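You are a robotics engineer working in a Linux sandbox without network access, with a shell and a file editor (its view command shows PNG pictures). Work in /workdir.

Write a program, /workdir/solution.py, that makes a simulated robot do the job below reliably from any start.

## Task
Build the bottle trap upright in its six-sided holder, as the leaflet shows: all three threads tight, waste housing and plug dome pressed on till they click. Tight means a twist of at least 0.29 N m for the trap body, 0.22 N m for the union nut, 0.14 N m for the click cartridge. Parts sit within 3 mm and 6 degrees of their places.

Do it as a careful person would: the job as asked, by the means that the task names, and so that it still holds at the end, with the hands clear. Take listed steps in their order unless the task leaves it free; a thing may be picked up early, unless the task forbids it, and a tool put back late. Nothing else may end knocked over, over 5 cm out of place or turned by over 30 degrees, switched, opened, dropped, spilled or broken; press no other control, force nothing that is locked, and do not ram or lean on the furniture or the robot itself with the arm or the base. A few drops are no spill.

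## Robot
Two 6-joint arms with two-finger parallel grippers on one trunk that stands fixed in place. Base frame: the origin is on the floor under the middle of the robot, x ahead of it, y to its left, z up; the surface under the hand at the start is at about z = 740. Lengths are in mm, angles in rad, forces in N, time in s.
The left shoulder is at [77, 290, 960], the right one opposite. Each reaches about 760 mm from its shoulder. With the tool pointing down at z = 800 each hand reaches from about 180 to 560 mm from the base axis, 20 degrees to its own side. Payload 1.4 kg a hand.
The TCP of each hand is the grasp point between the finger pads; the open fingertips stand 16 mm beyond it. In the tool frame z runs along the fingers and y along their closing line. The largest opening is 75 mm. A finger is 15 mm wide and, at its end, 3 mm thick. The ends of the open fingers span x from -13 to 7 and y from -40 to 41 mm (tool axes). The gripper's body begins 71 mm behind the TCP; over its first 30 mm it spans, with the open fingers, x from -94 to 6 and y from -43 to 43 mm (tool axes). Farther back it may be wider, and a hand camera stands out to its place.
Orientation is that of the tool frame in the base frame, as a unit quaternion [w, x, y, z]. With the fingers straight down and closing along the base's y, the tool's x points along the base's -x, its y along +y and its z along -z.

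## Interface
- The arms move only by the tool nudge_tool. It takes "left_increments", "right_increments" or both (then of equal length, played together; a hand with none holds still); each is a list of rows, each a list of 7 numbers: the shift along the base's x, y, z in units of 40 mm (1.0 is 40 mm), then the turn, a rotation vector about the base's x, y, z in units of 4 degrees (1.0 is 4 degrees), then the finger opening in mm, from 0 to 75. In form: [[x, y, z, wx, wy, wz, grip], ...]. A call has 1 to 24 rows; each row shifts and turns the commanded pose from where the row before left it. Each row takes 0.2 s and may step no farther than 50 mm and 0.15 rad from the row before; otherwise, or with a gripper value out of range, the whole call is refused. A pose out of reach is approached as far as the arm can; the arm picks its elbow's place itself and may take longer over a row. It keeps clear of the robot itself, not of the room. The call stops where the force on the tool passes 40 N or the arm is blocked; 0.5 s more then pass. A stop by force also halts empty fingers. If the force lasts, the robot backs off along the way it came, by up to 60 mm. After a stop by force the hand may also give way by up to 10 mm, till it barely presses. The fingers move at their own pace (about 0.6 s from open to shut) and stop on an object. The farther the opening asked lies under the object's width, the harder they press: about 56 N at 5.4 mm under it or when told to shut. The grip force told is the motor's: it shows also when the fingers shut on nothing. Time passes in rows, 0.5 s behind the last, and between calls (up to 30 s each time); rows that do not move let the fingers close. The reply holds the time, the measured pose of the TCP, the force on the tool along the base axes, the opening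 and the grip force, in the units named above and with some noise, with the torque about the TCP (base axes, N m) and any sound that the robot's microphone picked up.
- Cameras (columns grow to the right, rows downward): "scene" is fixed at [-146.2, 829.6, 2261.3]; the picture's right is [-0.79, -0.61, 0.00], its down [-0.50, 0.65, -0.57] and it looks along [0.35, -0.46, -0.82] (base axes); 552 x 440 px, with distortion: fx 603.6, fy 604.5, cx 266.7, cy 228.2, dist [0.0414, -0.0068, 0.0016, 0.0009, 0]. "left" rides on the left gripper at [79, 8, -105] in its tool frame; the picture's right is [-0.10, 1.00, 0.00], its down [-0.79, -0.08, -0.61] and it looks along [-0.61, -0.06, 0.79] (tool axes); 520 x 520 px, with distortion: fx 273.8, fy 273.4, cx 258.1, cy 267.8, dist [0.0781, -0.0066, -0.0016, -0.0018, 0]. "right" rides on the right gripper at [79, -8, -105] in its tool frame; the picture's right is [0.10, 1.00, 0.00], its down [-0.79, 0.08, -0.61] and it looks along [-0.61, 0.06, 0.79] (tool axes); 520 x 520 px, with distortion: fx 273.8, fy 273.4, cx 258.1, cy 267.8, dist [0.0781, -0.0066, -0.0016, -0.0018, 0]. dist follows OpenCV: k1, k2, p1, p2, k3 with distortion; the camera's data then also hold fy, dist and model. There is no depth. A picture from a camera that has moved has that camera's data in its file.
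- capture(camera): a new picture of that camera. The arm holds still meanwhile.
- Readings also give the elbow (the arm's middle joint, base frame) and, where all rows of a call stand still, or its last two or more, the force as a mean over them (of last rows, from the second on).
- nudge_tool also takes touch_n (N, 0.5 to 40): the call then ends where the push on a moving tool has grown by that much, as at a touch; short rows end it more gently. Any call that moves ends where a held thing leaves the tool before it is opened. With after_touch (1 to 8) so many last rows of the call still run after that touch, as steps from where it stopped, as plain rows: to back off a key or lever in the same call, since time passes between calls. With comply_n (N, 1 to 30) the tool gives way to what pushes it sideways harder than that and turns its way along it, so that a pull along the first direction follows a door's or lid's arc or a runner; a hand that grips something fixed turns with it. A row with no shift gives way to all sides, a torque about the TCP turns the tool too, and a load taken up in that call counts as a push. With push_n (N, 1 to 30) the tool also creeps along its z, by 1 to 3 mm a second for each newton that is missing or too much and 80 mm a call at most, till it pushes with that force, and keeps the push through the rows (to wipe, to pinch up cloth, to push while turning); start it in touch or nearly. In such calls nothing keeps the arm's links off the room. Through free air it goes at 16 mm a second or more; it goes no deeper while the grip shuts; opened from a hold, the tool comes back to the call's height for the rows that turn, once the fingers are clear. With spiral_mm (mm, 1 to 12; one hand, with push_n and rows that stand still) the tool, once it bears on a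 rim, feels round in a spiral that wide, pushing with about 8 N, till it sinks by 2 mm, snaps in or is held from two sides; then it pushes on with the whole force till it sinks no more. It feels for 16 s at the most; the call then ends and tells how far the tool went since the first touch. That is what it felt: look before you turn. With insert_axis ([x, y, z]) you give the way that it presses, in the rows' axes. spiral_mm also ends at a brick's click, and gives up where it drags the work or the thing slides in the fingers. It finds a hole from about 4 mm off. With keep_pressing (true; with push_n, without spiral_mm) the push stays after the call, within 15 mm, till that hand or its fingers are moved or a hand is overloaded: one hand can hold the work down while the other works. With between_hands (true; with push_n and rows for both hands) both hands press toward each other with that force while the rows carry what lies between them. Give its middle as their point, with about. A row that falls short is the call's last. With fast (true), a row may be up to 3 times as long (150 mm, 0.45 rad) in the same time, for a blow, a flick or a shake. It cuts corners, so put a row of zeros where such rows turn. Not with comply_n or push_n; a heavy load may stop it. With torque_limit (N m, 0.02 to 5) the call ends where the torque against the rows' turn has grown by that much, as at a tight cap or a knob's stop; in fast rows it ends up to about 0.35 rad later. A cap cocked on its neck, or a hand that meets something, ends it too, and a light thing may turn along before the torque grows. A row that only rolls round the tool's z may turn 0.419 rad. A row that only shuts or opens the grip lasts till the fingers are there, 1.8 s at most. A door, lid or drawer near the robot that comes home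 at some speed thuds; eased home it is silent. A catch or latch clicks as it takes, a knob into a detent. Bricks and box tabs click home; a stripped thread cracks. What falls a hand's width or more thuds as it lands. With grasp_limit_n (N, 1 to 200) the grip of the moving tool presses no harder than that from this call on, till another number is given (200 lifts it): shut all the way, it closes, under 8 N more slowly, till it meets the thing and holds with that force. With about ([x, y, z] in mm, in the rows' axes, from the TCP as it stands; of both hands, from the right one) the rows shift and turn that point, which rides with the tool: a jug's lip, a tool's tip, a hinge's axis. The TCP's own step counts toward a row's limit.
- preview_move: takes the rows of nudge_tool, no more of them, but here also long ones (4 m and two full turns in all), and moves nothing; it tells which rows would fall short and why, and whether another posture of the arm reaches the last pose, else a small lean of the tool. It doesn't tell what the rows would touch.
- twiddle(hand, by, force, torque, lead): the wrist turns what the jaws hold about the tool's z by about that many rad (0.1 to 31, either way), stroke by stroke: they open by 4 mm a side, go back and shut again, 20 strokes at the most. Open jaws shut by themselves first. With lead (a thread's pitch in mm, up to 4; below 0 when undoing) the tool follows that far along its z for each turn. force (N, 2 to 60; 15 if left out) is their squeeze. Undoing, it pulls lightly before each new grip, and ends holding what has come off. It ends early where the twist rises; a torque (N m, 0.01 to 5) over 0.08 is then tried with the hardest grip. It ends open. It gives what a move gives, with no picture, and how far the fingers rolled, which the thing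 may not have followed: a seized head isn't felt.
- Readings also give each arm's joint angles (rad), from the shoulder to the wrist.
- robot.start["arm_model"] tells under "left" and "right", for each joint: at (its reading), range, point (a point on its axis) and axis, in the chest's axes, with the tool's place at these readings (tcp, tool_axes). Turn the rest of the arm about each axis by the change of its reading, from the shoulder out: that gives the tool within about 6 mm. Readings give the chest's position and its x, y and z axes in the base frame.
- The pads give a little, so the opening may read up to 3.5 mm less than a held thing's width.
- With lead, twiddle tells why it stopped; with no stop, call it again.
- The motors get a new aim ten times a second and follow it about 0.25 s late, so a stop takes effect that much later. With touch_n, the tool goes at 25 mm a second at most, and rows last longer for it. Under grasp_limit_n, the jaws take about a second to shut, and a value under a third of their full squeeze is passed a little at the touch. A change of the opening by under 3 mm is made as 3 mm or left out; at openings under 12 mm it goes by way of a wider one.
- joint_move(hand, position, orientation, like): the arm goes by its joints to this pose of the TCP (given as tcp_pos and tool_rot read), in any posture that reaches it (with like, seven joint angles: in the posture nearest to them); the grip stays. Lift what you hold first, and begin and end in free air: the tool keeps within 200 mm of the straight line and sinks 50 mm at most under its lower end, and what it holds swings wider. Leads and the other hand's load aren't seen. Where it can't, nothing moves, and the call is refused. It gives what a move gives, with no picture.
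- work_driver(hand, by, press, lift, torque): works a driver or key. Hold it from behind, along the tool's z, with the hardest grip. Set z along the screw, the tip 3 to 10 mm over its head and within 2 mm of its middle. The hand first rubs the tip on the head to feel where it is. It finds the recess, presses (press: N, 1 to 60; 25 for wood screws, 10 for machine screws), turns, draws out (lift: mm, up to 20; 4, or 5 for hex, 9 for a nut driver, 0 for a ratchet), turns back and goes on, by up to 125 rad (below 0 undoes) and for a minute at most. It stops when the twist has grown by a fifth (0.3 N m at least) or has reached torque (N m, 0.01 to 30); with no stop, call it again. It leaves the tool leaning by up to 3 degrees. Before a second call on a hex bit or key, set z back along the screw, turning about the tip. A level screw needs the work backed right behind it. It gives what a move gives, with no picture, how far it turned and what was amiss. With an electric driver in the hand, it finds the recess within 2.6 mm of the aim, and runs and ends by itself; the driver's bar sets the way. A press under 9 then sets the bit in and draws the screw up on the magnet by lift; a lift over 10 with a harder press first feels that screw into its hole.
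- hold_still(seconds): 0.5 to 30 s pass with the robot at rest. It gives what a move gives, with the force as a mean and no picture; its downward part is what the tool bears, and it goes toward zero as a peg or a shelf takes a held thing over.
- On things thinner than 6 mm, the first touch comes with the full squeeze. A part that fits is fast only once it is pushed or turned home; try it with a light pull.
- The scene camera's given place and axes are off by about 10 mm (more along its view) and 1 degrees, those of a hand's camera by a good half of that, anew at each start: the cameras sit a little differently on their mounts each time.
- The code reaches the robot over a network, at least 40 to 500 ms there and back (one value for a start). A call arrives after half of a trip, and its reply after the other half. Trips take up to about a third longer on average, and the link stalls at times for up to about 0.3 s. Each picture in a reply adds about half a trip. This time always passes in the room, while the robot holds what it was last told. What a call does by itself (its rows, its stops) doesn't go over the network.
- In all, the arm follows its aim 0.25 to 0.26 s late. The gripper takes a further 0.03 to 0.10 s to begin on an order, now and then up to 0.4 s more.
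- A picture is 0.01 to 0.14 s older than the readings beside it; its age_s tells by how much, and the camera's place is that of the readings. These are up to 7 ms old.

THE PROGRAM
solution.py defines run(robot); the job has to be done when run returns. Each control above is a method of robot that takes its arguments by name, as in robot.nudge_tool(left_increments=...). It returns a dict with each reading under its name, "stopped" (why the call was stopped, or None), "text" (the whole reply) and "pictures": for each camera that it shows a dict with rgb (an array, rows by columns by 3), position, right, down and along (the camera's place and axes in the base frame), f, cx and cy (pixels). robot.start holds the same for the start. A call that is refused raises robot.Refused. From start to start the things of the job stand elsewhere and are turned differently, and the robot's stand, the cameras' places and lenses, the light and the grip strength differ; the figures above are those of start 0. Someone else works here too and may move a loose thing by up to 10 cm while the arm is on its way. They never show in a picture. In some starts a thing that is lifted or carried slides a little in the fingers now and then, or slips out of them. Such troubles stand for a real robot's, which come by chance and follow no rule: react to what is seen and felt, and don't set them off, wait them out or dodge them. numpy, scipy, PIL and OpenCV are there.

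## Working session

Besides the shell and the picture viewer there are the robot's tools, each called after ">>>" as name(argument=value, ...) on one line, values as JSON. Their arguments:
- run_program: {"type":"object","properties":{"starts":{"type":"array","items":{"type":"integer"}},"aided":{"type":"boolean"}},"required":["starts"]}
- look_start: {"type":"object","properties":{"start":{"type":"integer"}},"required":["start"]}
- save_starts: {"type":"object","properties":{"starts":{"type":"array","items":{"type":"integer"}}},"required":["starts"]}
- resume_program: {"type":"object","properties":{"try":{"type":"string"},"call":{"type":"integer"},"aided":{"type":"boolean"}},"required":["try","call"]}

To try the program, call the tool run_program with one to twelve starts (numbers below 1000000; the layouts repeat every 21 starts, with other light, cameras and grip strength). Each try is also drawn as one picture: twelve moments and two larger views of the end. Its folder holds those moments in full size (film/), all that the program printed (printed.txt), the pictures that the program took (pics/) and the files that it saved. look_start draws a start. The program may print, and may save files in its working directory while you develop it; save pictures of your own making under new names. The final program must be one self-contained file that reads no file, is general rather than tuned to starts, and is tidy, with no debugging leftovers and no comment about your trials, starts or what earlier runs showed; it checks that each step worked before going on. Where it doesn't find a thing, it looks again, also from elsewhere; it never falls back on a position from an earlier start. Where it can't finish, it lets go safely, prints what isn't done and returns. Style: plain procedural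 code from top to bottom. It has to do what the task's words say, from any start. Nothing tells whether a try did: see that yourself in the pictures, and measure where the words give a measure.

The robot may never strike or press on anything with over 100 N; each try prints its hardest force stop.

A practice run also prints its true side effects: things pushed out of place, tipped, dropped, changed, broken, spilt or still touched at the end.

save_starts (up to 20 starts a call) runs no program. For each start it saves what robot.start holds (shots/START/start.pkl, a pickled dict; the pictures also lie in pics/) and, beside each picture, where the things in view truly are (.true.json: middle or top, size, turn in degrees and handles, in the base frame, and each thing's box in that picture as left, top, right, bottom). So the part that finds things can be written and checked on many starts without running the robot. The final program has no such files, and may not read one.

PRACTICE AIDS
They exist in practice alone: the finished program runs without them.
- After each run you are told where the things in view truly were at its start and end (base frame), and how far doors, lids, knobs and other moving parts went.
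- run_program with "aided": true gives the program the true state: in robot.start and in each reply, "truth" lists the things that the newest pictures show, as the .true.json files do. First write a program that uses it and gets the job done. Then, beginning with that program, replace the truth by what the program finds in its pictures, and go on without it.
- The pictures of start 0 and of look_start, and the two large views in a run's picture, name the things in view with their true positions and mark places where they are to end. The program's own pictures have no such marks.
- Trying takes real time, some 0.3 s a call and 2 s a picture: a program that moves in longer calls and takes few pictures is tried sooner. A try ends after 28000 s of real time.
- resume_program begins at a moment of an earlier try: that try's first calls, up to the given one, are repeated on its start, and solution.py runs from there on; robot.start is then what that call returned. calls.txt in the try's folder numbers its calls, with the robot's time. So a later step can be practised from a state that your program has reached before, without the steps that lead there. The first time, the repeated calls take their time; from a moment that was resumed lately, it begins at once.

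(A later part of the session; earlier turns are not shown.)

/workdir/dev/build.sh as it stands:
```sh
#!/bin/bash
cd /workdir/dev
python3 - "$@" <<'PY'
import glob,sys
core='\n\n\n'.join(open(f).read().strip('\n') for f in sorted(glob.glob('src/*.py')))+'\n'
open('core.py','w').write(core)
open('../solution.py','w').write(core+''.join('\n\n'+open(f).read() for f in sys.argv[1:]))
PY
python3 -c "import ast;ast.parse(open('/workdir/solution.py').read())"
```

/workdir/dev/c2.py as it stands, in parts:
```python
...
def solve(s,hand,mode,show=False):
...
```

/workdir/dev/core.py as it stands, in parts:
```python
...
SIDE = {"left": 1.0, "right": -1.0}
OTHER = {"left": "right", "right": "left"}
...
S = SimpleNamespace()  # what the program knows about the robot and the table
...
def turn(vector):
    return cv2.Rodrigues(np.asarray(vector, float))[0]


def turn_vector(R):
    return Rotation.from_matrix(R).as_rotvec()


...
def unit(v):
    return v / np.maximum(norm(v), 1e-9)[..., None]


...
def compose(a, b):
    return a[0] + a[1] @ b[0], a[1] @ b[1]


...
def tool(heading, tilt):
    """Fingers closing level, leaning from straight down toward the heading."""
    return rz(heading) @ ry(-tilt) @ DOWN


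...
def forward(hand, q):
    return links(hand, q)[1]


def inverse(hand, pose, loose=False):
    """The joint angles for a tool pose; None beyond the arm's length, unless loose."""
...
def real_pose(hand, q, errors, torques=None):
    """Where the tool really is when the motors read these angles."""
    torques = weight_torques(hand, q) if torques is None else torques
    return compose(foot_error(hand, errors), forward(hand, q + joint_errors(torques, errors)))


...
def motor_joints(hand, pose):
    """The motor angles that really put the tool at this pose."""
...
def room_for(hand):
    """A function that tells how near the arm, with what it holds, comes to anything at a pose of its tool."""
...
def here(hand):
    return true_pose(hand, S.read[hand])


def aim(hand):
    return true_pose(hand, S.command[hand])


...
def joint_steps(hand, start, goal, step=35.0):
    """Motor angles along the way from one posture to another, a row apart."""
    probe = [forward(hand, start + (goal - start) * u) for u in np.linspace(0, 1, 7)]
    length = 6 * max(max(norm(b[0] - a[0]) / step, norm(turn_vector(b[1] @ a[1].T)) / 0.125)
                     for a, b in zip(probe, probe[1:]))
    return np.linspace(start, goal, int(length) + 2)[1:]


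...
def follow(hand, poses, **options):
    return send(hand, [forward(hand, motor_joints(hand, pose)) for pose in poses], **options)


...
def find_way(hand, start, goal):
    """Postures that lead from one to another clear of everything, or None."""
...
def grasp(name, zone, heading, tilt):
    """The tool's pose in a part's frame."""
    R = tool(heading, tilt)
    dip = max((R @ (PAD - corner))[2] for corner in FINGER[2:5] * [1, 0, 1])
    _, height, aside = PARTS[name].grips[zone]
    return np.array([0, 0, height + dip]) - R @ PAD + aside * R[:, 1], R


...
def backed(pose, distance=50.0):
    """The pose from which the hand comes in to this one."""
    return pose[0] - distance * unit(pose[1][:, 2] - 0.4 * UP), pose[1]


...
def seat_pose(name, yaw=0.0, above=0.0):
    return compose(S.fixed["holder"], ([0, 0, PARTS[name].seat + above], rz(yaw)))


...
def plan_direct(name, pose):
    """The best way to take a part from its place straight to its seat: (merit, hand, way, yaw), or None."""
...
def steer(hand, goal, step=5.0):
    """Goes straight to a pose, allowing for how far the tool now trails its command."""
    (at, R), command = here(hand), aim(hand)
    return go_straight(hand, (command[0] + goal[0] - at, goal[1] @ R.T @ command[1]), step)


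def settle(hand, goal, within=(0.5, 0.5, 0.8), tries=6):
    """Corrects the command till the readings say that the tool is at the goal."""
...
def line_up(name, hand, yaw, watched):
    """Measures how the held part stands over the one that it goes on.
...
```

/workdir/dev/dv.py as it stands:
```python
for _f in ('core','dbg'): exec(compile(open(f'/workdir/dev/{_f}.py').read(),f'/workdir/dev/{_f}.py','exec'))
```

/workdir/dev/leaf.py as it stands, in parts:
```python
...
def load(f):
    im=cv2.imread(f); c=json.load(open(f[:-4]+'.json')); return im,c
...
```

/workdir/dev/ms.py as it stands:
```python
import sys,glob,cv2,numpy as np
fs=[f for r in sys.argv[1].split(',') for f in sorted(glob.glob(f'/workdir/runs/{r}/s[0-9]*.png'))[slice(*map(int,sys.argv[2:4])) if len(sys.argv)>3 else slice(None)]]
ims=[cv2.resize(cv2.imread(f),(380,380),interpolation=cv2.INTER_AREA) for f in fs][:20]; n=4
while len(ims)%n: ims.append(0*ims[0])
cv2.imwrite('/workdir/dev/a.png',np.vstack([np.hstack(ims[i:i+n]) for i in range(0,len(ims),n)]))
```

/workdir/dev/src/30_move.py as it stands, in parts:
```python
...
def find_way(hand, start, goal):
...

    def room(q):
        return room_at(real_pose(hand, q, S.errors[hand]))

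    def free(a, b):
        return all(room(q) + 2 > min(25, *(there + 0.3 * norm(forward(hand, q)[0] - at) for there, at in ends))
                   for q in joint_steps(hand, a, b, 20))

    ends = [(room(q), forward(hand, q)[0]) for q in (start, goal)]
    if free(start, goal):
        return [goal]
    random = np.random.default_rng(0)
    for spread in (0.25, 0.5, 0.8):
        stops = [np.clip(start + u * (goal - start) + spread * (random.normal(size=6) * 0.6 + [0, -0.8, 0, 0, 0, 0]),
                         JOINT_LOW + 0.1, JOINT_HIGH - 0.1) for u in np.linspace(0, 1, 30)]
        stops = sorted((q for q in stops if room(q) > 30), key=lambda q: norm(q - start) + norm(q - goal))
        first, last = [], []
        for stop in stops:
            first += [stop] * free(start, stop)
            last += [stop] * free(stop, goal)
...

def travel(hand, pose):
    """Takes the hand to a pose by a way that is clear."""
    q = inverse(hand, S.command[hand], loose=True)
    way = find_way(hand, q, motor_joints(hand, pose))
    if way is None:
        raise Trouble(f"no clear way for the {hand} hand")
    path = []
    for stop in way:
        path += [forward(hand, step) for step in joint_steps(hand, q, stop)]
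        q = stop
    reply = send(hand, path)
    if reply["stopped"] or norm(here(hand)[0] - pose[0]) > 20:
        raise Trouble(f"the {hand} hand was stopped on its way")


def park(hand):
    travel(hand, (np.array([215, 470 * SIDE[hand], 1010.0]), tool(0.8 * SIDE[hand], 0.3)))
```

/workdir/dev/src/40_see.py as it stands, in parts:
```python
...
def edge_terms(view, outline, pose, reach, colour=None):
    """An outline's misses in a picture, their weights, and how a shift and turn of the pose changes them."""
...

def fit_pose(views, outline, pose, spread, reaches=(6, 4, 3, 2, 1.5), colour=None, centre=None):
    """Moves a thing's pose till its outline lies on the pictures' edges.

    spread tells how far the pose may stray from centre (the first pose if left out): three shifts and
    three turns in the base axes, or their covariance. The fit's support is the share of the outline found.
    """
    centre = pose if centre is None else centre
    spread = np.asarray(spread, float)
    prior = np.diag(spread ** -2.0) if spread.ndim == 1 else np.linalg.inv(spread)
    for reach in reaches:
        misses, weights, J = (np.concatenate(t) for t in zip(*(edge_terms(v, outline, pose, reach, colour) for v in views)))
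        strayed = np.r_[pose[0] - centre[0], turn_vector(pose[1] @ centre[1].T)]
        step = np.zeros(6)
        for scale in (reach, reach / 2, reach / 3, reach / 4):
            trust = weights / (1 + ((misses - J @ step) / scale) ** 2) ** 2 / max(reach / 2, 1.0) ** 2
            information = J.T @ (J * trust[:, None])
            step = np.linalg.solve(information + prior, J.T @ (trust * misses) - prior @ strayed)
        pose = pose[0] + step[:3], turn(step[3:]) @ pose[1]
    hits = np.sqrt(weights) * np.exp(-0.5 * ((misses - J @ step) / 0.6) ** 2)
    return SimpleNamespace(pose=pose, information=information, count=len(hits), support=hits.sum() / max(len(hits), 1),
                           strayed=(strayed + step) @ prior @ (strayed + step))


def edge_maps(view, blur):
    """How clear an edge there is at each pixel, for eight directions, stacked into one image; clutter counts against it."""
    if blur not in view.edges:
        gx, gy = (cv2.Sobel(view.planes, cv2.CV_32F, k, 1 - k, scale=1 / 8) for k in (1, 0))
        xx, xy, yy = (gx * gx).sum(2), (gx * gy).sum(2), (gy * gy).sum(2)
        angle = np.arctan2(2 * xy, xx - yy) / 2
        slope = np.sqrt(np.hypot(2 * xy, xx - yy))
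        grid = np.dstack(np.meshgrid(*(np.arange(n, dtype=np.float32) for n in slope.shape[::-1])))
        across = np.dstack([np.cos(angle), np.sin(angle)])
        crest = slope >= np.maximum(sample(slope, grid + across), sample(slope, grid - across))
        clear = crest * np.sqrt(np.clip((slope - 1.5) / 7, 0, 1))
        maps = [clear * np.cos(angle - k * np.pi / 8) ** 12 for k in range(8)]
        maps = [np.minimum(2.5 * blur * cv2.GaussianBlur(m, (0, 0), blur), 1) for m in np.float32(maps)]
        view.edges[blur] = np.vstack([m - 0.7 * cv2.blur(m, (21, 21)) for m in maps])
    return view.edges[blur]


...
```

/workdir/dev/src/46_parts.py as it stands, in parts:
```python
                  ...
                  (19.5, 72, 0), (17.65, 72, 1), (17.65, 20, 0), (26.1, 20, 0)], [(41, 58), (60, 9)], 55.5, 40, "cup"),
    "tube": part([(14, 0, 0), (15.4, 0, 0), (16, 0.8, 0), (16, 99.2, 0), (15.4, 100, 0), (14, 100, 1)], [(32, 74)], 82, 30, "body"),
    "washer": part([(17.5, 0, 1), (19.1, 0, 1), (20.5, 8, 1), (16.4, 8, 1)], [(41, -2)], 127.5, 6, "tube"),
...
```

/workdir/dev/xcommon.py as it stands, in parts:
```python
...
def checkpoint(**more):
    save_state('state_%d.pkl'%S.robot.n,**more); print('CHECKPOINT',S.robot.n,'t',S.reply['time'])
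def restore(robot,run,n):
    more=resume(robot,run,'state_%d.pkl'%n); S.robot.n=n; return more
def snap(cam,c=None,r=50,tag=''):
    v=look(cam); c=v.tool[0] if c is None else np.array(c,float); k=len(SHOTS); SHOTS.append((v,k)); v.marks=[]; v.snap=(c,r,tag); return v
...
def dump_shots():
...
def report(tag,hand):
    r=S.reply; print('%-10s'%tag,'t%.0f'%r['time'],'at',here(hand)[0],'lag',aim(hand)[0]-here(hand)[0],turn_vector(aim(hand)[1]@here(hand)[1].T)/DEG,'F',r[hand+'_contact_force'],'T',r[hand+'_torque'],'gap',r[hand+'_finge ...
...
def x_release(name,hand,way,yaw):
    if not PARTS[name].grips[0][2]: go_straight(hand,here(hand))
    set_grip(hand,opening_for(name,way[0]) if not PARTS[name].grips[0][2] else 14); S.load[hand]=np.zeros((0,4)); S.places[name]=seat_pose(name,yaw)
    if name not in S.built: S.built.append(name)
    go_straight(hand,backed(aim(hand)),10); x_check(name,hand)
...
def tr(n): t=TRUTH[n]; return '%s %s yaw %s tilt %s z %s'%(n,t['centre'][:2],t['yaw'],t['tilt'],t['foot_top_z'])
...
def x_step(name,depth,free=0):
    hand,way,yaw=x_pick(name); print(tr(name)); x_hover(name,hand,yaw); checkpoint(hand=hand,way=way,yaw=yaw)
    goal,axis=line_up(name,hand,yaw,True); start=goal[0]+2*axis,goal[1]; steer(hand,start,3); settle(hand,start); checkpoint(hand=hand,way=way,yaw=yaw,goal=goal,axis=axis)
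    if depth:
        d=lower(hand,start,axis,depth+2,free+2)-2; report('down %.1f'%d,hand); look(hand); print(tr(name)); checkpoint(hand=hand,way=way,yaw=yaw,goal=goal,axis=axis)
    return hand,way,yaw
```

View /workdir/dev/a.png

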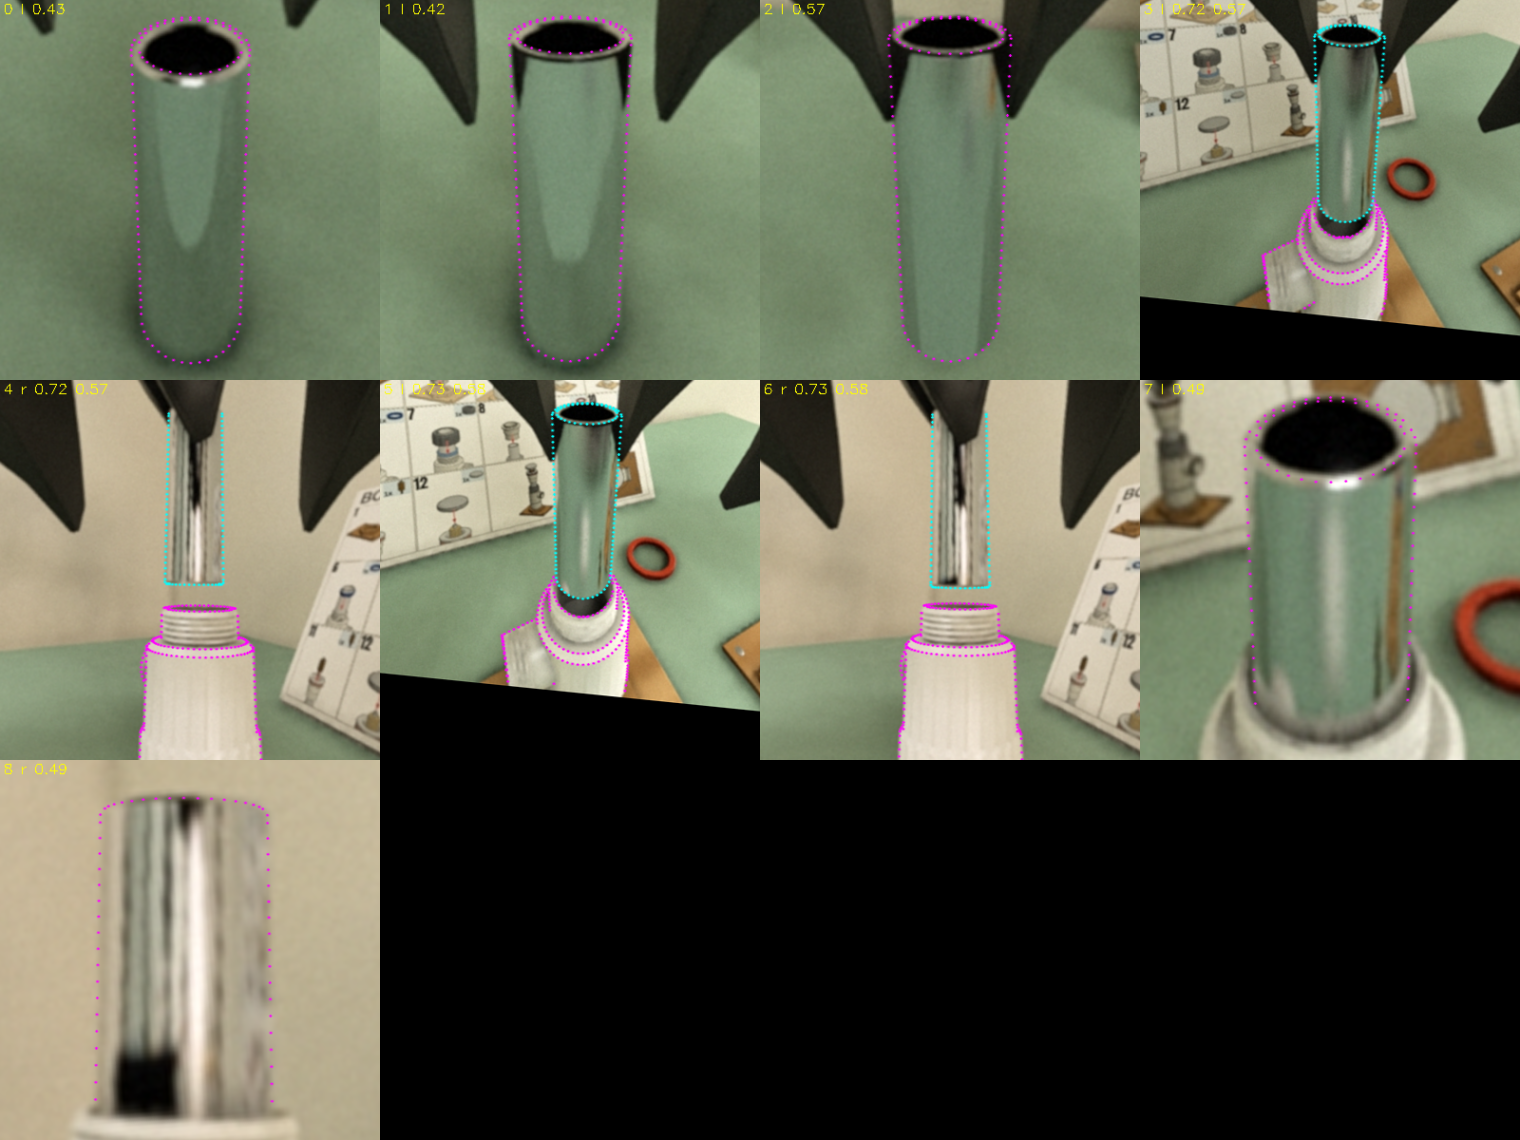

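```bash
cd /workdir/dev && sed -i 's/\[(32, 74)\], 82,/[(32, 74)], 84,/' src/46_parts.py
cat > e5.py <<'E'
def run(robot):
    try:
        m=restore(robot,'019_start19',348); S.places['tube']=seat_pose('tube')
        hand,way,yaw=x_step('washer',0)
    finally: dump_shots()
E
./build.sh xcommon.py e5.py
```

```text
(no output)
```

>>> resume_program(try="019_start19", call=348, aided=true)

```text
start 19: the program crashed; ended at 490 s after 1 calls; force stops 0; side effects: none; picture: runs/020_start19/film.png
truly, at the start (base frame, mm): trap cup middle [647.0, 428.0, 769.0], turned 82.0 degrees; cup seal middle [465.0, -67.0, 756.0], turned -90.0 degrees; dip tube middle [522.0, 420.0, 790.0], turned -92.0 degrees; cone washer middle [463.0, -145.0, 758.0], turned -93.0 degrees; basin gasket middle [607.0, -31.0, 744.0], turned -7.0 degrees; waste strainer middle [302.0, -277.0, 751.0], turned 104.0 degrees; trap body middle [423.0, 502.0, 766.0], turned 141.0 degrees; union nut middle [358.0, 261.0, 752.0], turned 175.0 degrees; waste housing middle [365.0, 160.0, 764.0], turned -86.0 degrees; click cartridge middle [410.0, 5.0, 751.0], turned -144.0 degrees; plug dome middle [616.0, -311.0, 751.0], turned 50.0 degrees
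truly, at the end (base frame, mm): trap cup middle [560.0, 115.0, 792.0], turned 158.0 degrees; cup seal middle [573.0, 106.0, 787.0], turned -140.0 degrees; dip tube middle [637.0, 58.0, 765.0], turned -104.0 degrees; cone washer middle [463.0, -145.0, 758.0], turned -93.0 degrees; basin gasket middle [607.0, -31.0, 744.0], turned -7.0 degrees; waste strainer middle [302.0, -277.0, 751.0], turned 104.0 degrees; trap body middle [605.0, 90.0, 772.0], turned 63.0 degrees; union nut middle [358.0, 261.0, 752.0], turned 175.0 degrees; waste housing middle [365.0, 160.0, 764.0], turned -86.0 degrees; click cartridge middle [410.0, 5.0, 751.0], turned -144.0 degrees; leaflet middle [813.0, 90.0, 873.0], turned -95.0 degrees
== washer left 0 [30. 30.] -52.979493349573964
Traceback (most recent call last):
  File "solution.py", line 1445, in run
    hand,way,yaw=x_step('washer',0)
                 ~~~~~~^^^^^^^^^^^^
  File "solution.py", line 1435, in x_step
    hand,way,yaw=x_pick(name); print(tr(name)); x_hover(name,hand,yaw); checkpoint(hand=hand,way=way,yaw=yaw)
                 ~~~~~~^^^^^^
  File "solution.py", line 1387, in x_pick
    S.grip[hand]=opening_for(name,way[0]); travel(hand,backed(compose(pose,hold)))
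                                           ~~~~~~^^^^^^^^^^^^^^^^^^^^^^^^^^^^^^^^^
  File "solution.py", line 376, in travel
    raise Trouble(f"the {hand} hand was stopped on its way")
<run_path>.Trouble: the left hand was stopped on its way
```

```bash
cd /workdir/dev && python3 ms.py 020_start19; cat ../runs/020_start19/printed.txt
```

```text
== washer left 0 [30. 30.] -52.979493349573964
Traceback (most recent call last):
  File "solution.py", line 1445, in run
    hand,way,yaw=x_step('washer',0)
                 ~~~~~~^^^^^^^^^^^^
  File "solution.py", line 1435, in x_step
    hand,way,yaw=x_pick(name); print(tr(name)); x_hover(name,hand,yaw); checkpoint(hand=hand,way=way,yaw=yaw)
                 ~~~~~~^^^^^^
  File "solution.py", line 1387, in x_pick
    S.grip[hand]=opening_for(name,way[0]); travel(hand,backed(compose(pose,hold)))
                                           ~~~~~~^^^^^^^^^^^^^^^^^^^^^^^^^^^^^^^^^
  File "solution.py", line 376, in travel
    raise Trouble(f"the {hand} hand was stopped on its way")
<run_path>.Trouble: the left hand was stopped on its wayTraceback (most recent call last):
  File "/workdir/dev/ms.py", line 5, in <module>
    cv2.imwrite('/workdir/dev/a.png',np.vstack([np.hstack(ims[i:i+n]) for i in range(0,len(ims),n)]))
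                                     ~~~~~~~~~^^^^^^^^^^^^^^^^^^^^^^^^^^^^^^^^^^^^^^^^^^^^^^^^^^^^^^
    return _nx.concatenate(arrs, 0, dtype=dtype, casting=casting)
           ~~~~~~~~~~~~~~~^^^^^^^^^^^^^^^^^^^^^^^^^^^^^^^^^^^^^^^
ValueError: need at least one array to concatenate
```

View /workdir/dev/a.png

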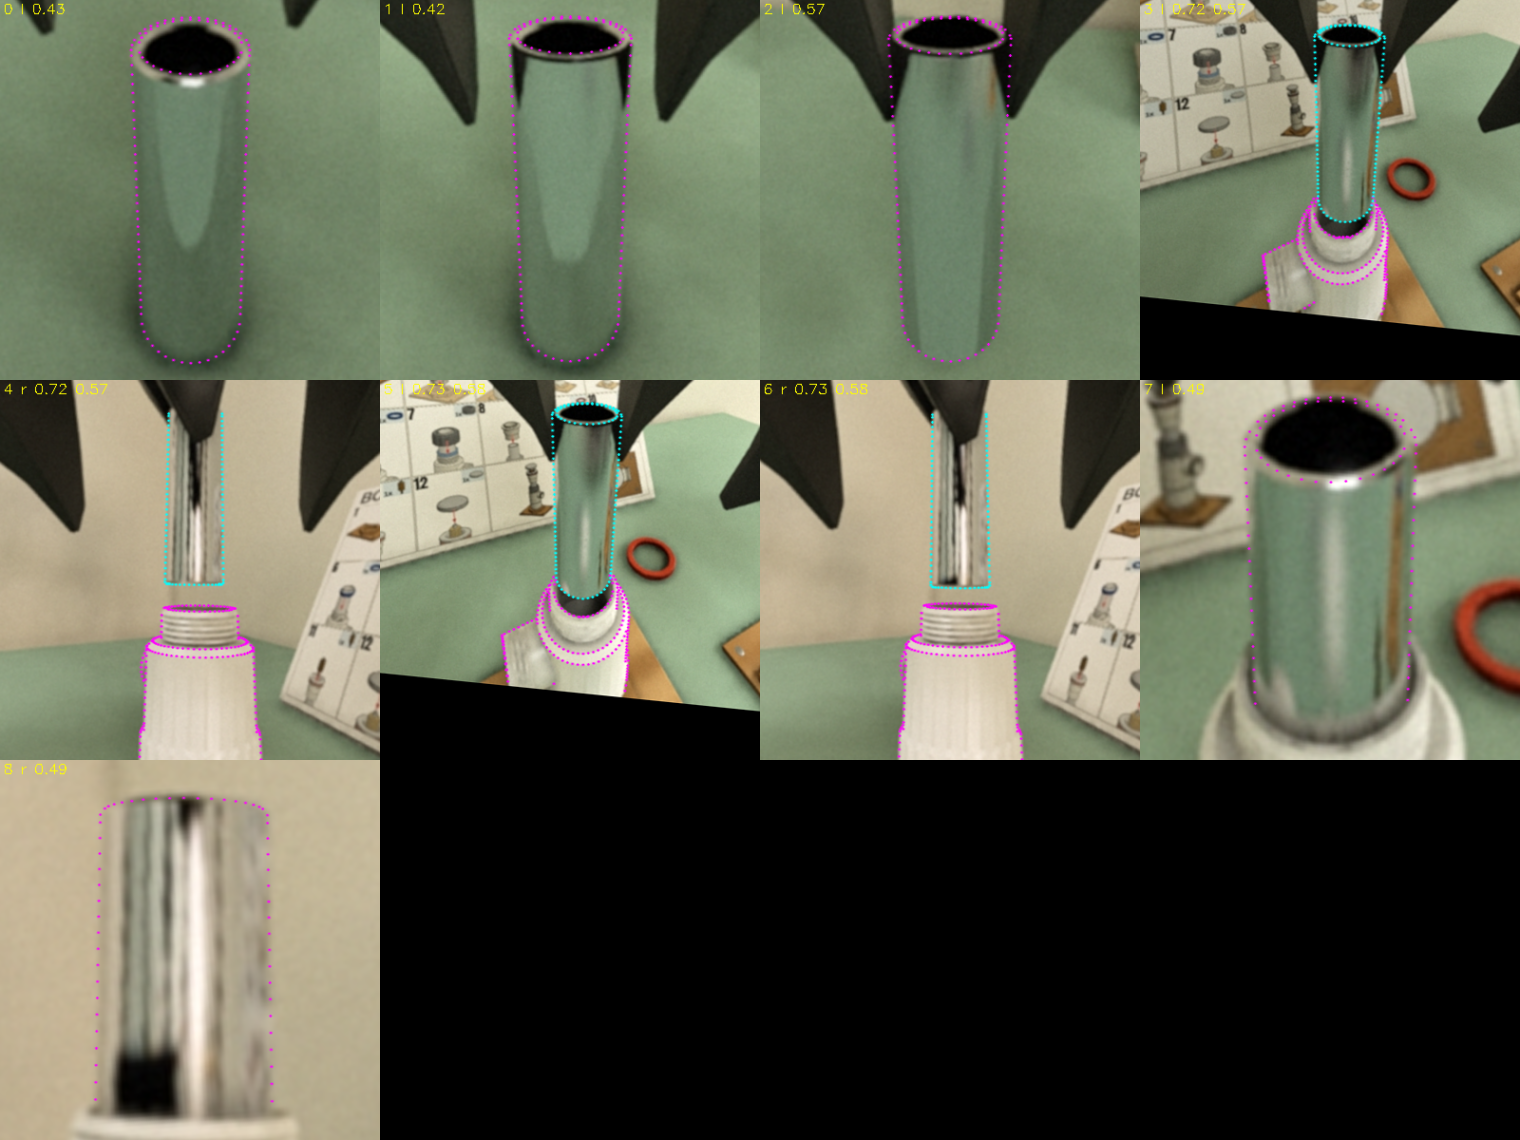

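View /workdir/runs/020_start19/film.png

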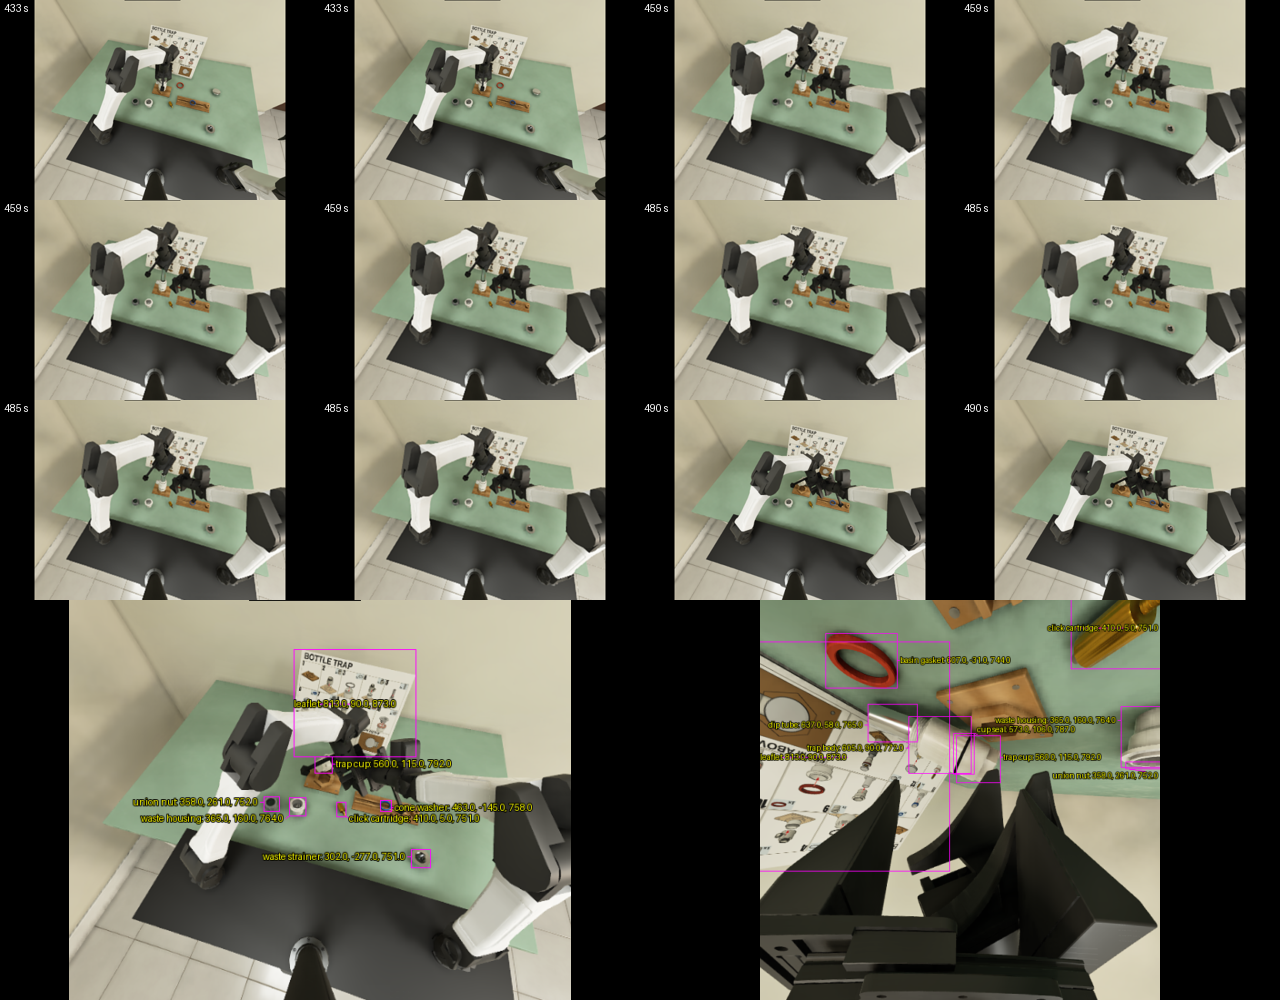

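```bash
cd /workdir/dev && tail -3 ../runs/020_start19/calls.txt | cut -c1-600; cat > t5.py <<'E'
exec(open('dv.py').read()); exec(open('xcommon.py').read())
d,T,more=pickle.load(open('/workdir/runs/019_start19/state_348.pkl','rb')); vars(S).update(d)
S.places['tube']=seat_pose('tube')
print({k:v[0] for k,v in S.places.items()}); print([here(h)[0] for h in SIDE],S.gap,S.grip)
name='washer'
_,hand,way,yaw=plan_direct(name,S.places[name]); hold=grasp(name,*way); goal=backed(compose(S.places[name],hold))
q=inverse(hand,S.command[hand],True); w=find_way(hand,q,motor_joints(hand,goal)); print(q,w)
room=room_for(hand)
for stop in w:
    for s in joint_steps(hand,q,stop):
        p=real_pose(hand,s,S.errors[hand]); print(p[0],room(p))
    q=stop
E
python3 t5.py
```

```text
347 485.2 s capture
348 485.6 s capture
349 490.3 s nudge_tool
{'washer': array([ 463., -145.,  754.]), 'gasket': array([607., -31., 740.]), 'strainer': array([ 302., -277.,  740.]), 'nut': array([358., 261., 740.]), 'housing': array([365., 160., 740.]), 'cartridge': array([427.05, -18.46, 751.  ]), 'dome': array([ 616., -311.,  740.]), 'cup': array([523.44,  96.87, 748.  ]), 'seal': array([523.44,  96.87, 792.  ]), 'body': array([523.44,  96.87, 795.5 ]), 'tube': array([523.44,  96.87, 824.  ])}
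[array([507.02, 107.24, 958.18]), array([472.36,  10.14, 912.11])] {'left': 49.7, 'right': 75.1} {'left': 50.0, 'right': 75.0}
[0.4  0.51 1.32 0.79 1.57 0.05] [array([ 0.07,  0.47,  1.63,  0.91,  0.65, -0.5 ]), array([ 0.8 ,  1.05,  0.93,  0.67,  1.43, -0.2 ])]
[496.34 114.62 946.78] 21.062017358320116
[485.37 122.09 937.39] 26.7208842646373
[474.01 128.71 930.15] 33.82887478556972
[462.58 134.54 925.08] 41.002695510645026
[451.39 139.66 922.2 ] 49.061506149005176
[440.72 144.19 921.5 ] 57.290647385385505
[430.86 148.29 922.92] 65.28038165935949
[422.04 152.18 926.36] 73.69490528999489
[433.69 131.84 913.55] 45.96040596234886
[444.26 109.53 900.95] 17.95165494604735
[453.42  85.3  888.62] -3.7060677635181065
[460.84  59.24 876.64] -13.029393073908297
[466.19  31.5  865.07] -19.85064100808496
[469.15   2.29 853.95] -25.78284405072645
[469.46 -28.14 843.33] -34.38653396915823
[466.85 -59.49 833.25] -46.99653633305254
[461.1  -91.41 823.73] -59.27075688181611
[ 452.06 -123.53  814.8 ] -79.45258267818119
```

```bash
cd /workdir/dev && python3 - <<'E'
s=open('src/30_move.py').read()
s=s.replace('''    ends = [(room(q), forward(hand, q)[0]) for q in (start, goal)]
    if free(start, goal):''','''    ends = [(room(q), forward(hand, q)[0]) for q in (start, goal)]
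    if ends[1][0] < 0:
        return None
    if free(start, goal):''')
s=s.replace('''def travel(hand, pose):
    """Takes the hand to a pose by a way that is clear."""
    q = inverse(hand, S.command[hand], loose=True)
    way = find_way(hand, q, motor_joints(hand, pose))
    if way is None:
''','''def travel(hand, pose, make_room=True):
    """Takes the hand to a pose by a way that is clear; the other hand makes room if it has to."""
    q = inverse(hand, S.command[hand], loose=True)
    way = find_way(hand, q, motor_joints(hand, pose))
    if way is None and make_room:
        park(OTHER[hand], False)
        way = find_way(hand, q, motor_joints(hand, pose))
    if way is None:
''')
s=s.replace('''def park(hand):
    travel(hand, (np.array([215, 470 * SIDE[hand], 1010.0]), tool(0.8 * SIDE[hand], 0.3)))''','''def park(hand, make_room=True):
    travel(hand, (np.array([215, 470 * SIDE[hand], 1010.0]), tool(0.8 * SIDE[hand], 0.3)), make_room)''')
open('src/30_move.py','w').write(s)
E
./build.sh xcommon.py e5.py
```

```text
(no output)
```

>>> resume_program(try="019_start19", call=348, aided=true)

```text
start 19: the program ran to its end; ended at 537 s after 39 calls; force stops 0; side effects: bt cone is still touched; picture: runs/021_start19/film.png
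truly, at the start (base frame, mm): trap cup middle [647.0, 428.0, 769.0], turned 82.0 degrees; cup seal middle [465.0, -67.0, 756.0], turned -90.0 degrees; dip tube middle [522.0, 420.0, 790.0], turned -92.0 degrees; cone washer middle [463.0, -145.0, 758.0], turned -93.0 degrees; basin gasket middle [607.0, -31.0, 744.0], turned -7.0 degrees; waste strainer middle [302.0, -277.0, 751.0], turned 104.0 degrees; trap body middle [423.0, 502.0, 766.0], turned 141.0 degrees; union nut middle [358.0, 261.0, 752.0], turned 175.0 degrees; waste housing middle [365.0, 160.0, 764.0], turned -86.0 degrees; click cartridge middle [410.0, 5.0, 751.0], turned -144.0 degrees; plug dome middle [616.0, -311.0, 751.0], turned 50.0 degrees
truly, at the end (base frame, mm): trap cup middle [520.0, 100.0, 777.0], turned 27.0 degrees; cup seal middle [521.0, 100.0, 794.0], turned -21.0 degrees; dip tube middle [520.0, 100.0, 874.0], turned -129.0 degrees; cone washer middle [521.0, 100.0, 931.0], turned -55.0 degrees; basin gasket middle [607.0, -31.0, 744.0], turned -7.0 degrees; waste strainer middle [302.0, -277.0, 751.0], turned 104.0 degrees; trap body middle [520.0, 109.0, 832.0], turned 90.0 degrees; union nut middle [358.0, 261.0, 752.0], turned 175.0 degrees; waste housing middle [365.0, 160.0, 764.0], turned -86.0 degrees; click cartridge middle [410.0, 5.0, 751.0], turned -144.0 degrees; plug dome middle [616.0, -311.0, 751.0], turned 50.0 degrees; leaflet middle [813.0, 90.0, 873.0], turned -95.0 degrees
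== washer left 0 [30. 30.] -52.979493349573964
seen 0.7456508924418299 128 [ 1.31 -2.85 -2.18] [0.04 0.03 0.  ]
at part    t498 at [ 461.17 -140.81  766.05] lag [ 0.54 -1.94  0.06] [-0.11  0.15  0.72] F [-4.3, 4.6, 0.9] T [0.01, 0.01, -0.01] gap 58.6 0.0  
settled    t503 at [ 463.23 -143.59  767.91] lag [-1.59 -0.28 -1.06] [0.06 0.49 0.79] F [-4.5, 4.5, 0.2] T [0.01, -0.04, -0.02] gap 58.6 0.0  
seen 0.7592716453356466 124 [ 0.62 -0.29 -0.28] [-0.04  0.08  0.  ]
settled    t510 at [ 463.37 -143.52  766.53] lag [-1.01  0.06 -2.2 ] [-0.08  0.27  0.81] F [-1.3, 2.3, 2.5] T [0.1, 0.0, -0.05] gap 58.6 0.0  
hold err [ 1.05 -0.67  0.15]
closed     t512 at [ 462.47 -143.21  764.93] lag [-0.11 -0.25 -0.6 ] [-0.23  0.23  0.8 ] F [-0.8, -0.1, -0.3] T [0.02, 0.01, 0.02] gap 40.5 7.4  
lifted     t515 at [ 456.93 -130.77  816.81] lag [-1.19  0.26 -0.25] [-0.13  0.29  0.54] F [6.7, -8.8, -0.3] T [0.02, 0.03, 0.04] gap 40.5 7.4  
held 0.6295959587027841 124 [-3.28  0.02 -0.8 ] [ 0.04 -1.46 -0.02]
washer [456.0, -134.0] yaw -93.0 tilt 0 z [806.0, 814.0]
hover      t520 at [516.59  99.78 950.52] lag [ 0.42 -0.12 -0.73] [-0.11 -0.05  0.93] F [2.8, -1.2, 0.8] T [-0.03, 0.02, 0.0] gap 40.5 7.3  
watch True [452.97 -26.87 973.96]
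CHECKPOINT 373 t 524.4
   reg left [-0.33 -1.5   0.65] 0.71/226
   reg right [ 0.09 -0.13  0.21] 0.72/134
   see tube 0.52/149 moved [ 0.96  0.08 -1.39] at [  0.96   0.08 182.61] lean [0.41 0.03] | truth tube [520.0, 100.0] yaw -129.0 tilt 0 z [824.0, 924.0]
   see washer 0.53/165 moved [-0.88  0.42  0.56] at [ -1.78  -0.95 198.81] lean [0.41 0.28] | truth washer [516.0, 99.0] yaw -55.0 tilt 1 z [940.0, 949.0]
   reg left [-0.42 -1.78  0.4 ] 0.72/235
   reg right [ 0.07 -0.17  0.24] 0.73/135
   see tube 0.56/143 moved [ 0.07 -0.05  0.16] at [  1.03   0.03 182.76] lean [0.5  0.02] | truth tube [520.0, 100.0] yaw -129.0 tilt 0 z [824.0, 924.0]
   see washer 0.51/164 moved [-0.42  0.18 -0.12] at [  0.57   0.3  191.9 ] lean [0.57 0.11] | truth washer [519.0, 101.0] yaw -55.0 tilt 1 z [933.0, 942.0]
CHECKPOINT 387 t 537.1
```

```bash
cd /workdir/dev && rm a.png; python3 ms.py 021_start19; cat ../runs/021_start19/printed.txt | head -12
```

```text
== washer left 0 [30. 30.] -52.979493349573964
seen 0.7456508924418299 128 [ 1.31 -2.85 -2.18] [0.04 0.03 0.  ]
at part    t498 at [ 461.17 -140.81  766.05] lag [ 0.54 -1.94  0.06] [-0.11  0.15  0.72] F [-4.3, 4.6, 0.9] T [0.01, 0.01, -0.01] gap 58.6 0.0  
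settled    t503 at [ 463.23 -143.59  767.91] lag [-1.59 -0.28 -1.06] [0.06 0.49 0.79] F [-4.5, 4.5, 0.2] T [0.01, -0.04, -0.02] gap 58.6 0.0  
seen 0.7592716453356466 124 [ 0.62 -0.29 -0.28] [-0.04  0.08  0.  ]
settled    t510 at [ 463.37 -143.52  766.53] lag [-1.01  0.06 -2.2 ] [-0.08  0.27  0.81] F [-1.3, 2.3, 2.5] T [0.1, 0.0, -0.05] gap 58.6 0.0  
hold err [ 1.05 -0.67  0.15]
closed     t512 at [ 462.47 -143.21  764.93] lag [-0.11 -0.25 -0.6 ] [-0.23  0.23  0.8 ] F [-0.8, -0.1, -0.3] T [0.02, 0.01, 0.02] gap 40.5 7.4  
lifted     t515 at [ 456.93 -130.77  816.81] lag [-1.19  0.26 -0.25] [-0.13  0.29  0.54] F [6.7, -8.8, -0.3] T [0.02, 0.03, 0.04] gap 40.5 7.4  
held 0.6295959587027841 124 [-3.28  0.02 -0.8 ] [ 0.04 -1.46 -0.02]
washer [456.0, -134.0] yaw -93.0 tilt 0 z [806.0, 814.0]
hover      t520 at [516.59  99.78 950.52] lag [ 0.42 -0.12 -0.73] [-0.11 -0.05  0.93] F [2.8, -1.2, 0.8] T [-0.03, 0.02, 0.0] gap 40.5 7.3  
```

View /workdir/dev/a.png

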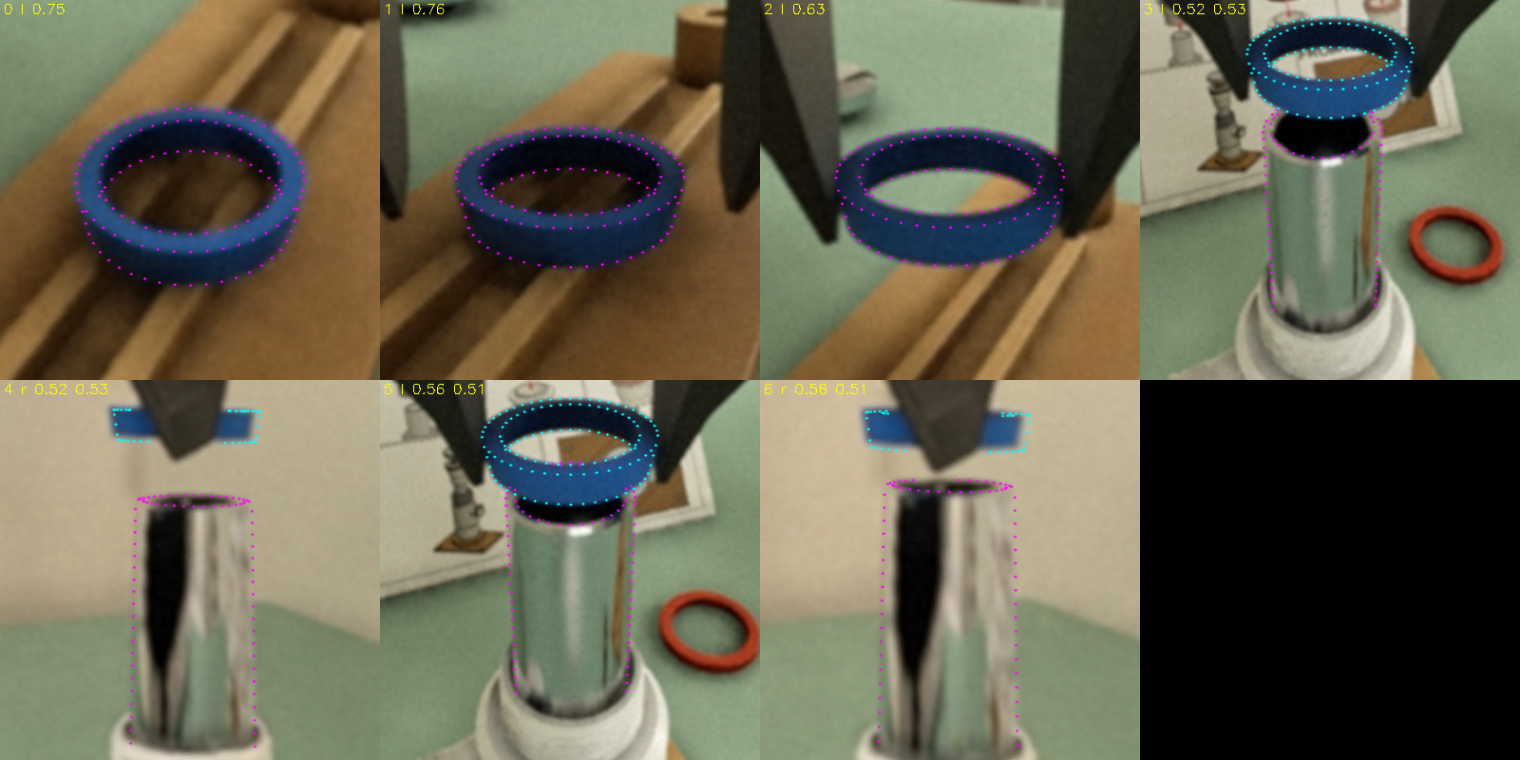

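```bash
cd /workdir/dev && python3 - <<'E'
s=open('src/40_see.py').read()
a=s.index('def fit_pose('); b=s.index('def edge_maps(')
s=s[:a]+'''def fit_pose(views, outline, pose, spread, reaches=(6, 4, 3, 2, 1.5), colour=None, centre=None):
    """Moves a thing's pose till its outline lies on the pictures' edges.

    spread tells how far the pose may stray from centre (the first pose if left out): three shifts and
    three turns in the base axes, or their covariance. The fit's support is the share of the outline found.
    Where two cameras see the thing, its distance from each follows from the other's picture, not from its size.
    """
    centre = pose if centre is None else centre
    spread = np.asarray(spread, float)
    stereo = len({view.hand for view in views}) > 1
    prior = np.eye(6 + len(views)) / 25
    prior[:6, :6] = np.diag(spread ** -2.0) if spread.ndim == 1 else np.linalg.inv(spread)
    for reach in reaches:
        terms = [edge_terms(view, outline, pose, reach, colour) for view in views]
        misses, weights, J = (np.concatenate(t) for t in zip(*terms))
        depths = [np.outer(t[2][:, :3] @ unit(pose[0] - view.pose[0]), own) for t, view, own in zip(terms, views, np.eye(len(views)))]
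        J = np.hstack([J, stereo * np.vstack(depths)])
        strayed = np.r_[pose[0] - centre[0], turn_vector(pose[1] @ centre[1].T), np.zeros(len(views))]
        step = 0 * strayed
        for scale in (reach, reach / 2, reach / 3, reach / 4):
            trust = weights / (1 + ((misses - J @ step) / scale) ** 2) ** 2 / max(reach / 2, 1.0) ** 2
            information = J.T @ (J * trust[:, None])
            step = np.linalg.solve(information + prior, J.T @ (trust * misses) - prior @ strayed)
        pose = pose[0] + step[:3], turn(step[3:6]) @ pose[1]
    hits = np.sqrt(weights) * np.exp(-0.5 * ((misses - J @ step) / 0.6) ** 2)
    return SimpleNamespace(pose=pose, information=information[:6, :6], count=len(hits), support=hits.sum() / max(len(hits), 1),
                           strayed=(strayed + step) @ prior @ (strayed + step))


'''+s[b:]
open('src/40_see.py','w').write(s)
E
cat > e5.py <<'E'
def run(robot):
    try:
        m=restore(robot,'021_start19',373); hand,way,yaw=m['hand'],m['way'],m['yaw']; name='washer'
        goal,axis=line_up(name,hand,yaw,True); start=goal[0]+2*axis,goal[1]; steer(hand,start,3); settle(hand,start); checkpoint(hand=hand,way=way,yaw=yaw,goal=goal,axis=axis)
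        for k in range(40):
            at,R=aim(hand); miss=start[0]-here(hand)[0]; r=follow(hand,[(at+0.3*(miss-(miss@axis)*axis)-2*axis,R)])
            report('%.1f'%((start[0]-here(hand)[0])@axis-2),hand)
            if k%4==3: snap('right',here(hand)[0],45); print(tr(name),tr('tube'))
            if (here(hand)[0]-aim(hand)[0])@axis>3.5: break
        snap('right',here(hand)[0],45); print(tr(name),tr('tube')); checkpoint(hand=hand,way=way,yaw=yaw)
        x_release(name,hand,way,yaw); checkpoint()
    finally: dump_shots()
E
./build.sh xcommon.py e5.py
```

```text
(no output)
```

>>> resume_program(try="021_start19", call=373, aided=true)

```text
start 19: the program ran to its end; ended at 571 s after 54 calls; force stops 0; side effects: none; picture: runs/022_start19/film.png
truly, at the start (base frame, mm): trap cup middle [647.0, 428.0, 769.0], turned 82.0 degrees; cup seal middle [465.0, -67.0, 756.0], turned -90.0 degrees; dip tube middle [522.0, 420.0, 790.0], turned -92.0 degrees; cone washer middle [463.0, -145.0, 758.0], turned -93.0 degrees; basin gasket middle [607.0, -31.0, 744.0], turned -7.0 degrees; waste strainer middle [302.0, -277.0, 751.0], turned 104.0 degrees; trap body middle [423.0, 502.0, 766.0], turned 141.0 degrees; union nut middle [358.0, 261.0, 752.0], turned 175.0 degrees; waste housing middle [365.0, 160.0, 764.0], turned -86.0 degrees; click cartridge middle [410.0, 5.0, 751.0], turned -144.0 degrees; plug dome middle [616.0, -311.0, 751.0], turned 50.0 degrees
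truly, at the end (base frame, mm): trap cup middle [520.0, 100.0, 777.0], turned 27.0 degrees; cup seal middle [521.0, 100.0, 794.0], turned -22.0 degrees; dip tube middle [520.0, 100.0, 874.0], turned -130.0 degrees; cone washer middle [520.0, 100.0, 872.0], turned -55.0 degrees; basin gasket middle [607.0, -31.0, 744.0], turned -7.0 degrees; waste strainer middle [302.0, -277.0, 751.0], turned 104.0 degrees; trap body middle [520.0, 108.0, 832.0], turned 89.0 degrees; union nut middle [358.0, 261.0, 752.0], turned 175.0 degrees; waste housing middle [365.0, 160.0, 764.0], turned -86.0 degrees; click cartridge middle [410.0, 5.0, 751.0], turned -144.0 degrees; plug dome middle [616.0, -311.0, 751.0], turned 50.0 degrees; leaflet middle [813.0, 90.0, 873.0], turned -95.0 degrees
.53 -0.13  0.86] F [1.4, -0.3, 0.4] T [0.04, 0.03, -0.02] gap 40.5 6.9  
33.0       t554 at [519.92 100.14 900.32] lag [ 0.68 -1.04 -2.33] [-0.53 -0.13  0.86] F [-0.3, -0.1, 0.8] T [0.01, 0.01, 0.0] gap 40.5 7.4  
34.8       t555 at [519.81  99.85 898.52] lag [ 0.77 -0.72 -2.54] [-0.53 -0.13  0.86] F [-0.6, 0.8, 2.1] T [0.05, 0.06, -0.01] gap 40.5 7.4  
37.7       t556 at [520.18  99.96 895.64] lag [ 0.42 -0.71 -1.69] [-0.46  0.11  0.76] F [-0.4, 0.2, 1.7] T [0.06, 0.06, 0.01] gap 40.5 8.1  
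washer [521.0, 100.0] yaw -55.0 tilt 2 z [886.0, 895.0] tube [520.0, 100.0] yaw -129.0 tilt 0 z [824.0, 924.0]
40.0       t558 at [519.99 100.16 893.32] lag [ 0.51 -0.83 -1.38] [-0.51 -0.13  0.75] F [-5.8, 2.0, -0.1] T [-0.01, 0.0, 0.02] gap 40.5 7.5  
41.8       t558 at [519.58 100.37 891.53] lag [ 0.87 -1.01 -1.6 ] [-0.51 -0.13  0.75] F [2.1, -0.4, 0.9] T [0.06, 0.04, -0.01] gap 40.5 7.6  
43.3       t559 at [519.87 100.27 890.04] lag [ 0.65 -0.96 -2.13] [-0.49 -0.02  0.74] F [-0.7, 0.3, 0.5] T [-0.01, 0.01, 0.0] gap 40.5 7.1  
45.6       t560 at [520.16 100.48 887.74] lag [ 0.34 -1.17 -1.84] [-0.49 -0.02  0.74] F [2.6, -2.1, 0.5] T [0.03, -0.02, -0.03] gap 40.5 7.6  
washer [520.0, 101.0] yaw -55.0 tilt 2 z [877.0, 886.0] tube [520.0, 100.0] yaw -129.0 tilt 0 z [824.0, 924.0]
47.9       t562 at [520.35 100.08 885.44] lag [ 0.04 -0.84 -1.55] [-0.49 -0.02  0.74] F [-2.5, 0.6, -0.2] T [0.02, 0.0, -0.01] gap 40.5 7.5  
49.6       t563 at [519.84 100.19 883.75] lag [ 0.37 -0.9  -1.88] [-0.49 -0.02  0.74] F [-1.2, -0.1, 1.5] T [0.01, 0.06, -0.02] gap 40.5 8.3  
50.9       t564 at [520.54 100.11 882.46] lag [-0.35 -0.8  -2.6 ] [-0.25  0.07  0.81] F [3.4, -2.1, 1.5] T [0.03, 0.09, 0.0] gap 40.5 7.7  
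53.1       t565 at [519.93  99.51 880.25] lag [ 0.02 -0.16 -2.41] [-0.27 -0.04  0.82] F [0.1, -1.3, 2.0] T [0.01, -0.01, 0.0] gap 40.5 7.6  
washer [520.0, 100.0] yaw -55.0 tilt 2 z [870.0, 880.0] tube [520.0, 100.0] yaw -129.0 tilt 0 z [824.0, 924.0]
53.7       t566 at [520.72  99.51 879.65] lag [-0.83  0.06 -3.82] [-0.25  0.07  0.81] F [-1.4, -0.2, 3.4] T [0.0, -0.01, 0.0] gap 40.5 7.7  
washer [521.0, 99.0] yaw -55.0 tilt 1 z [870.0, 879.0] tube [521.0, 100.0] yaw -129.0 tilt 0 z [824.0, 924.0]
CHECKPOINT 422 t 566.0
   reg left [ 0.16 -1.22  0.15] 0.69/268
   reg right [ 0.37 -0.38 -0.16] 0.70/112
   see washer 0.70/154 moved [ 0.23  0.13 -0.3 ] at [  0.23   0.13 131.2 ] lean [0.42 0.87] | truth washer [520.0, 100.0] yaw -55.0 tilt 0 z [868.0, 876.0]
CHECKPOINT 427 t 570.2
```

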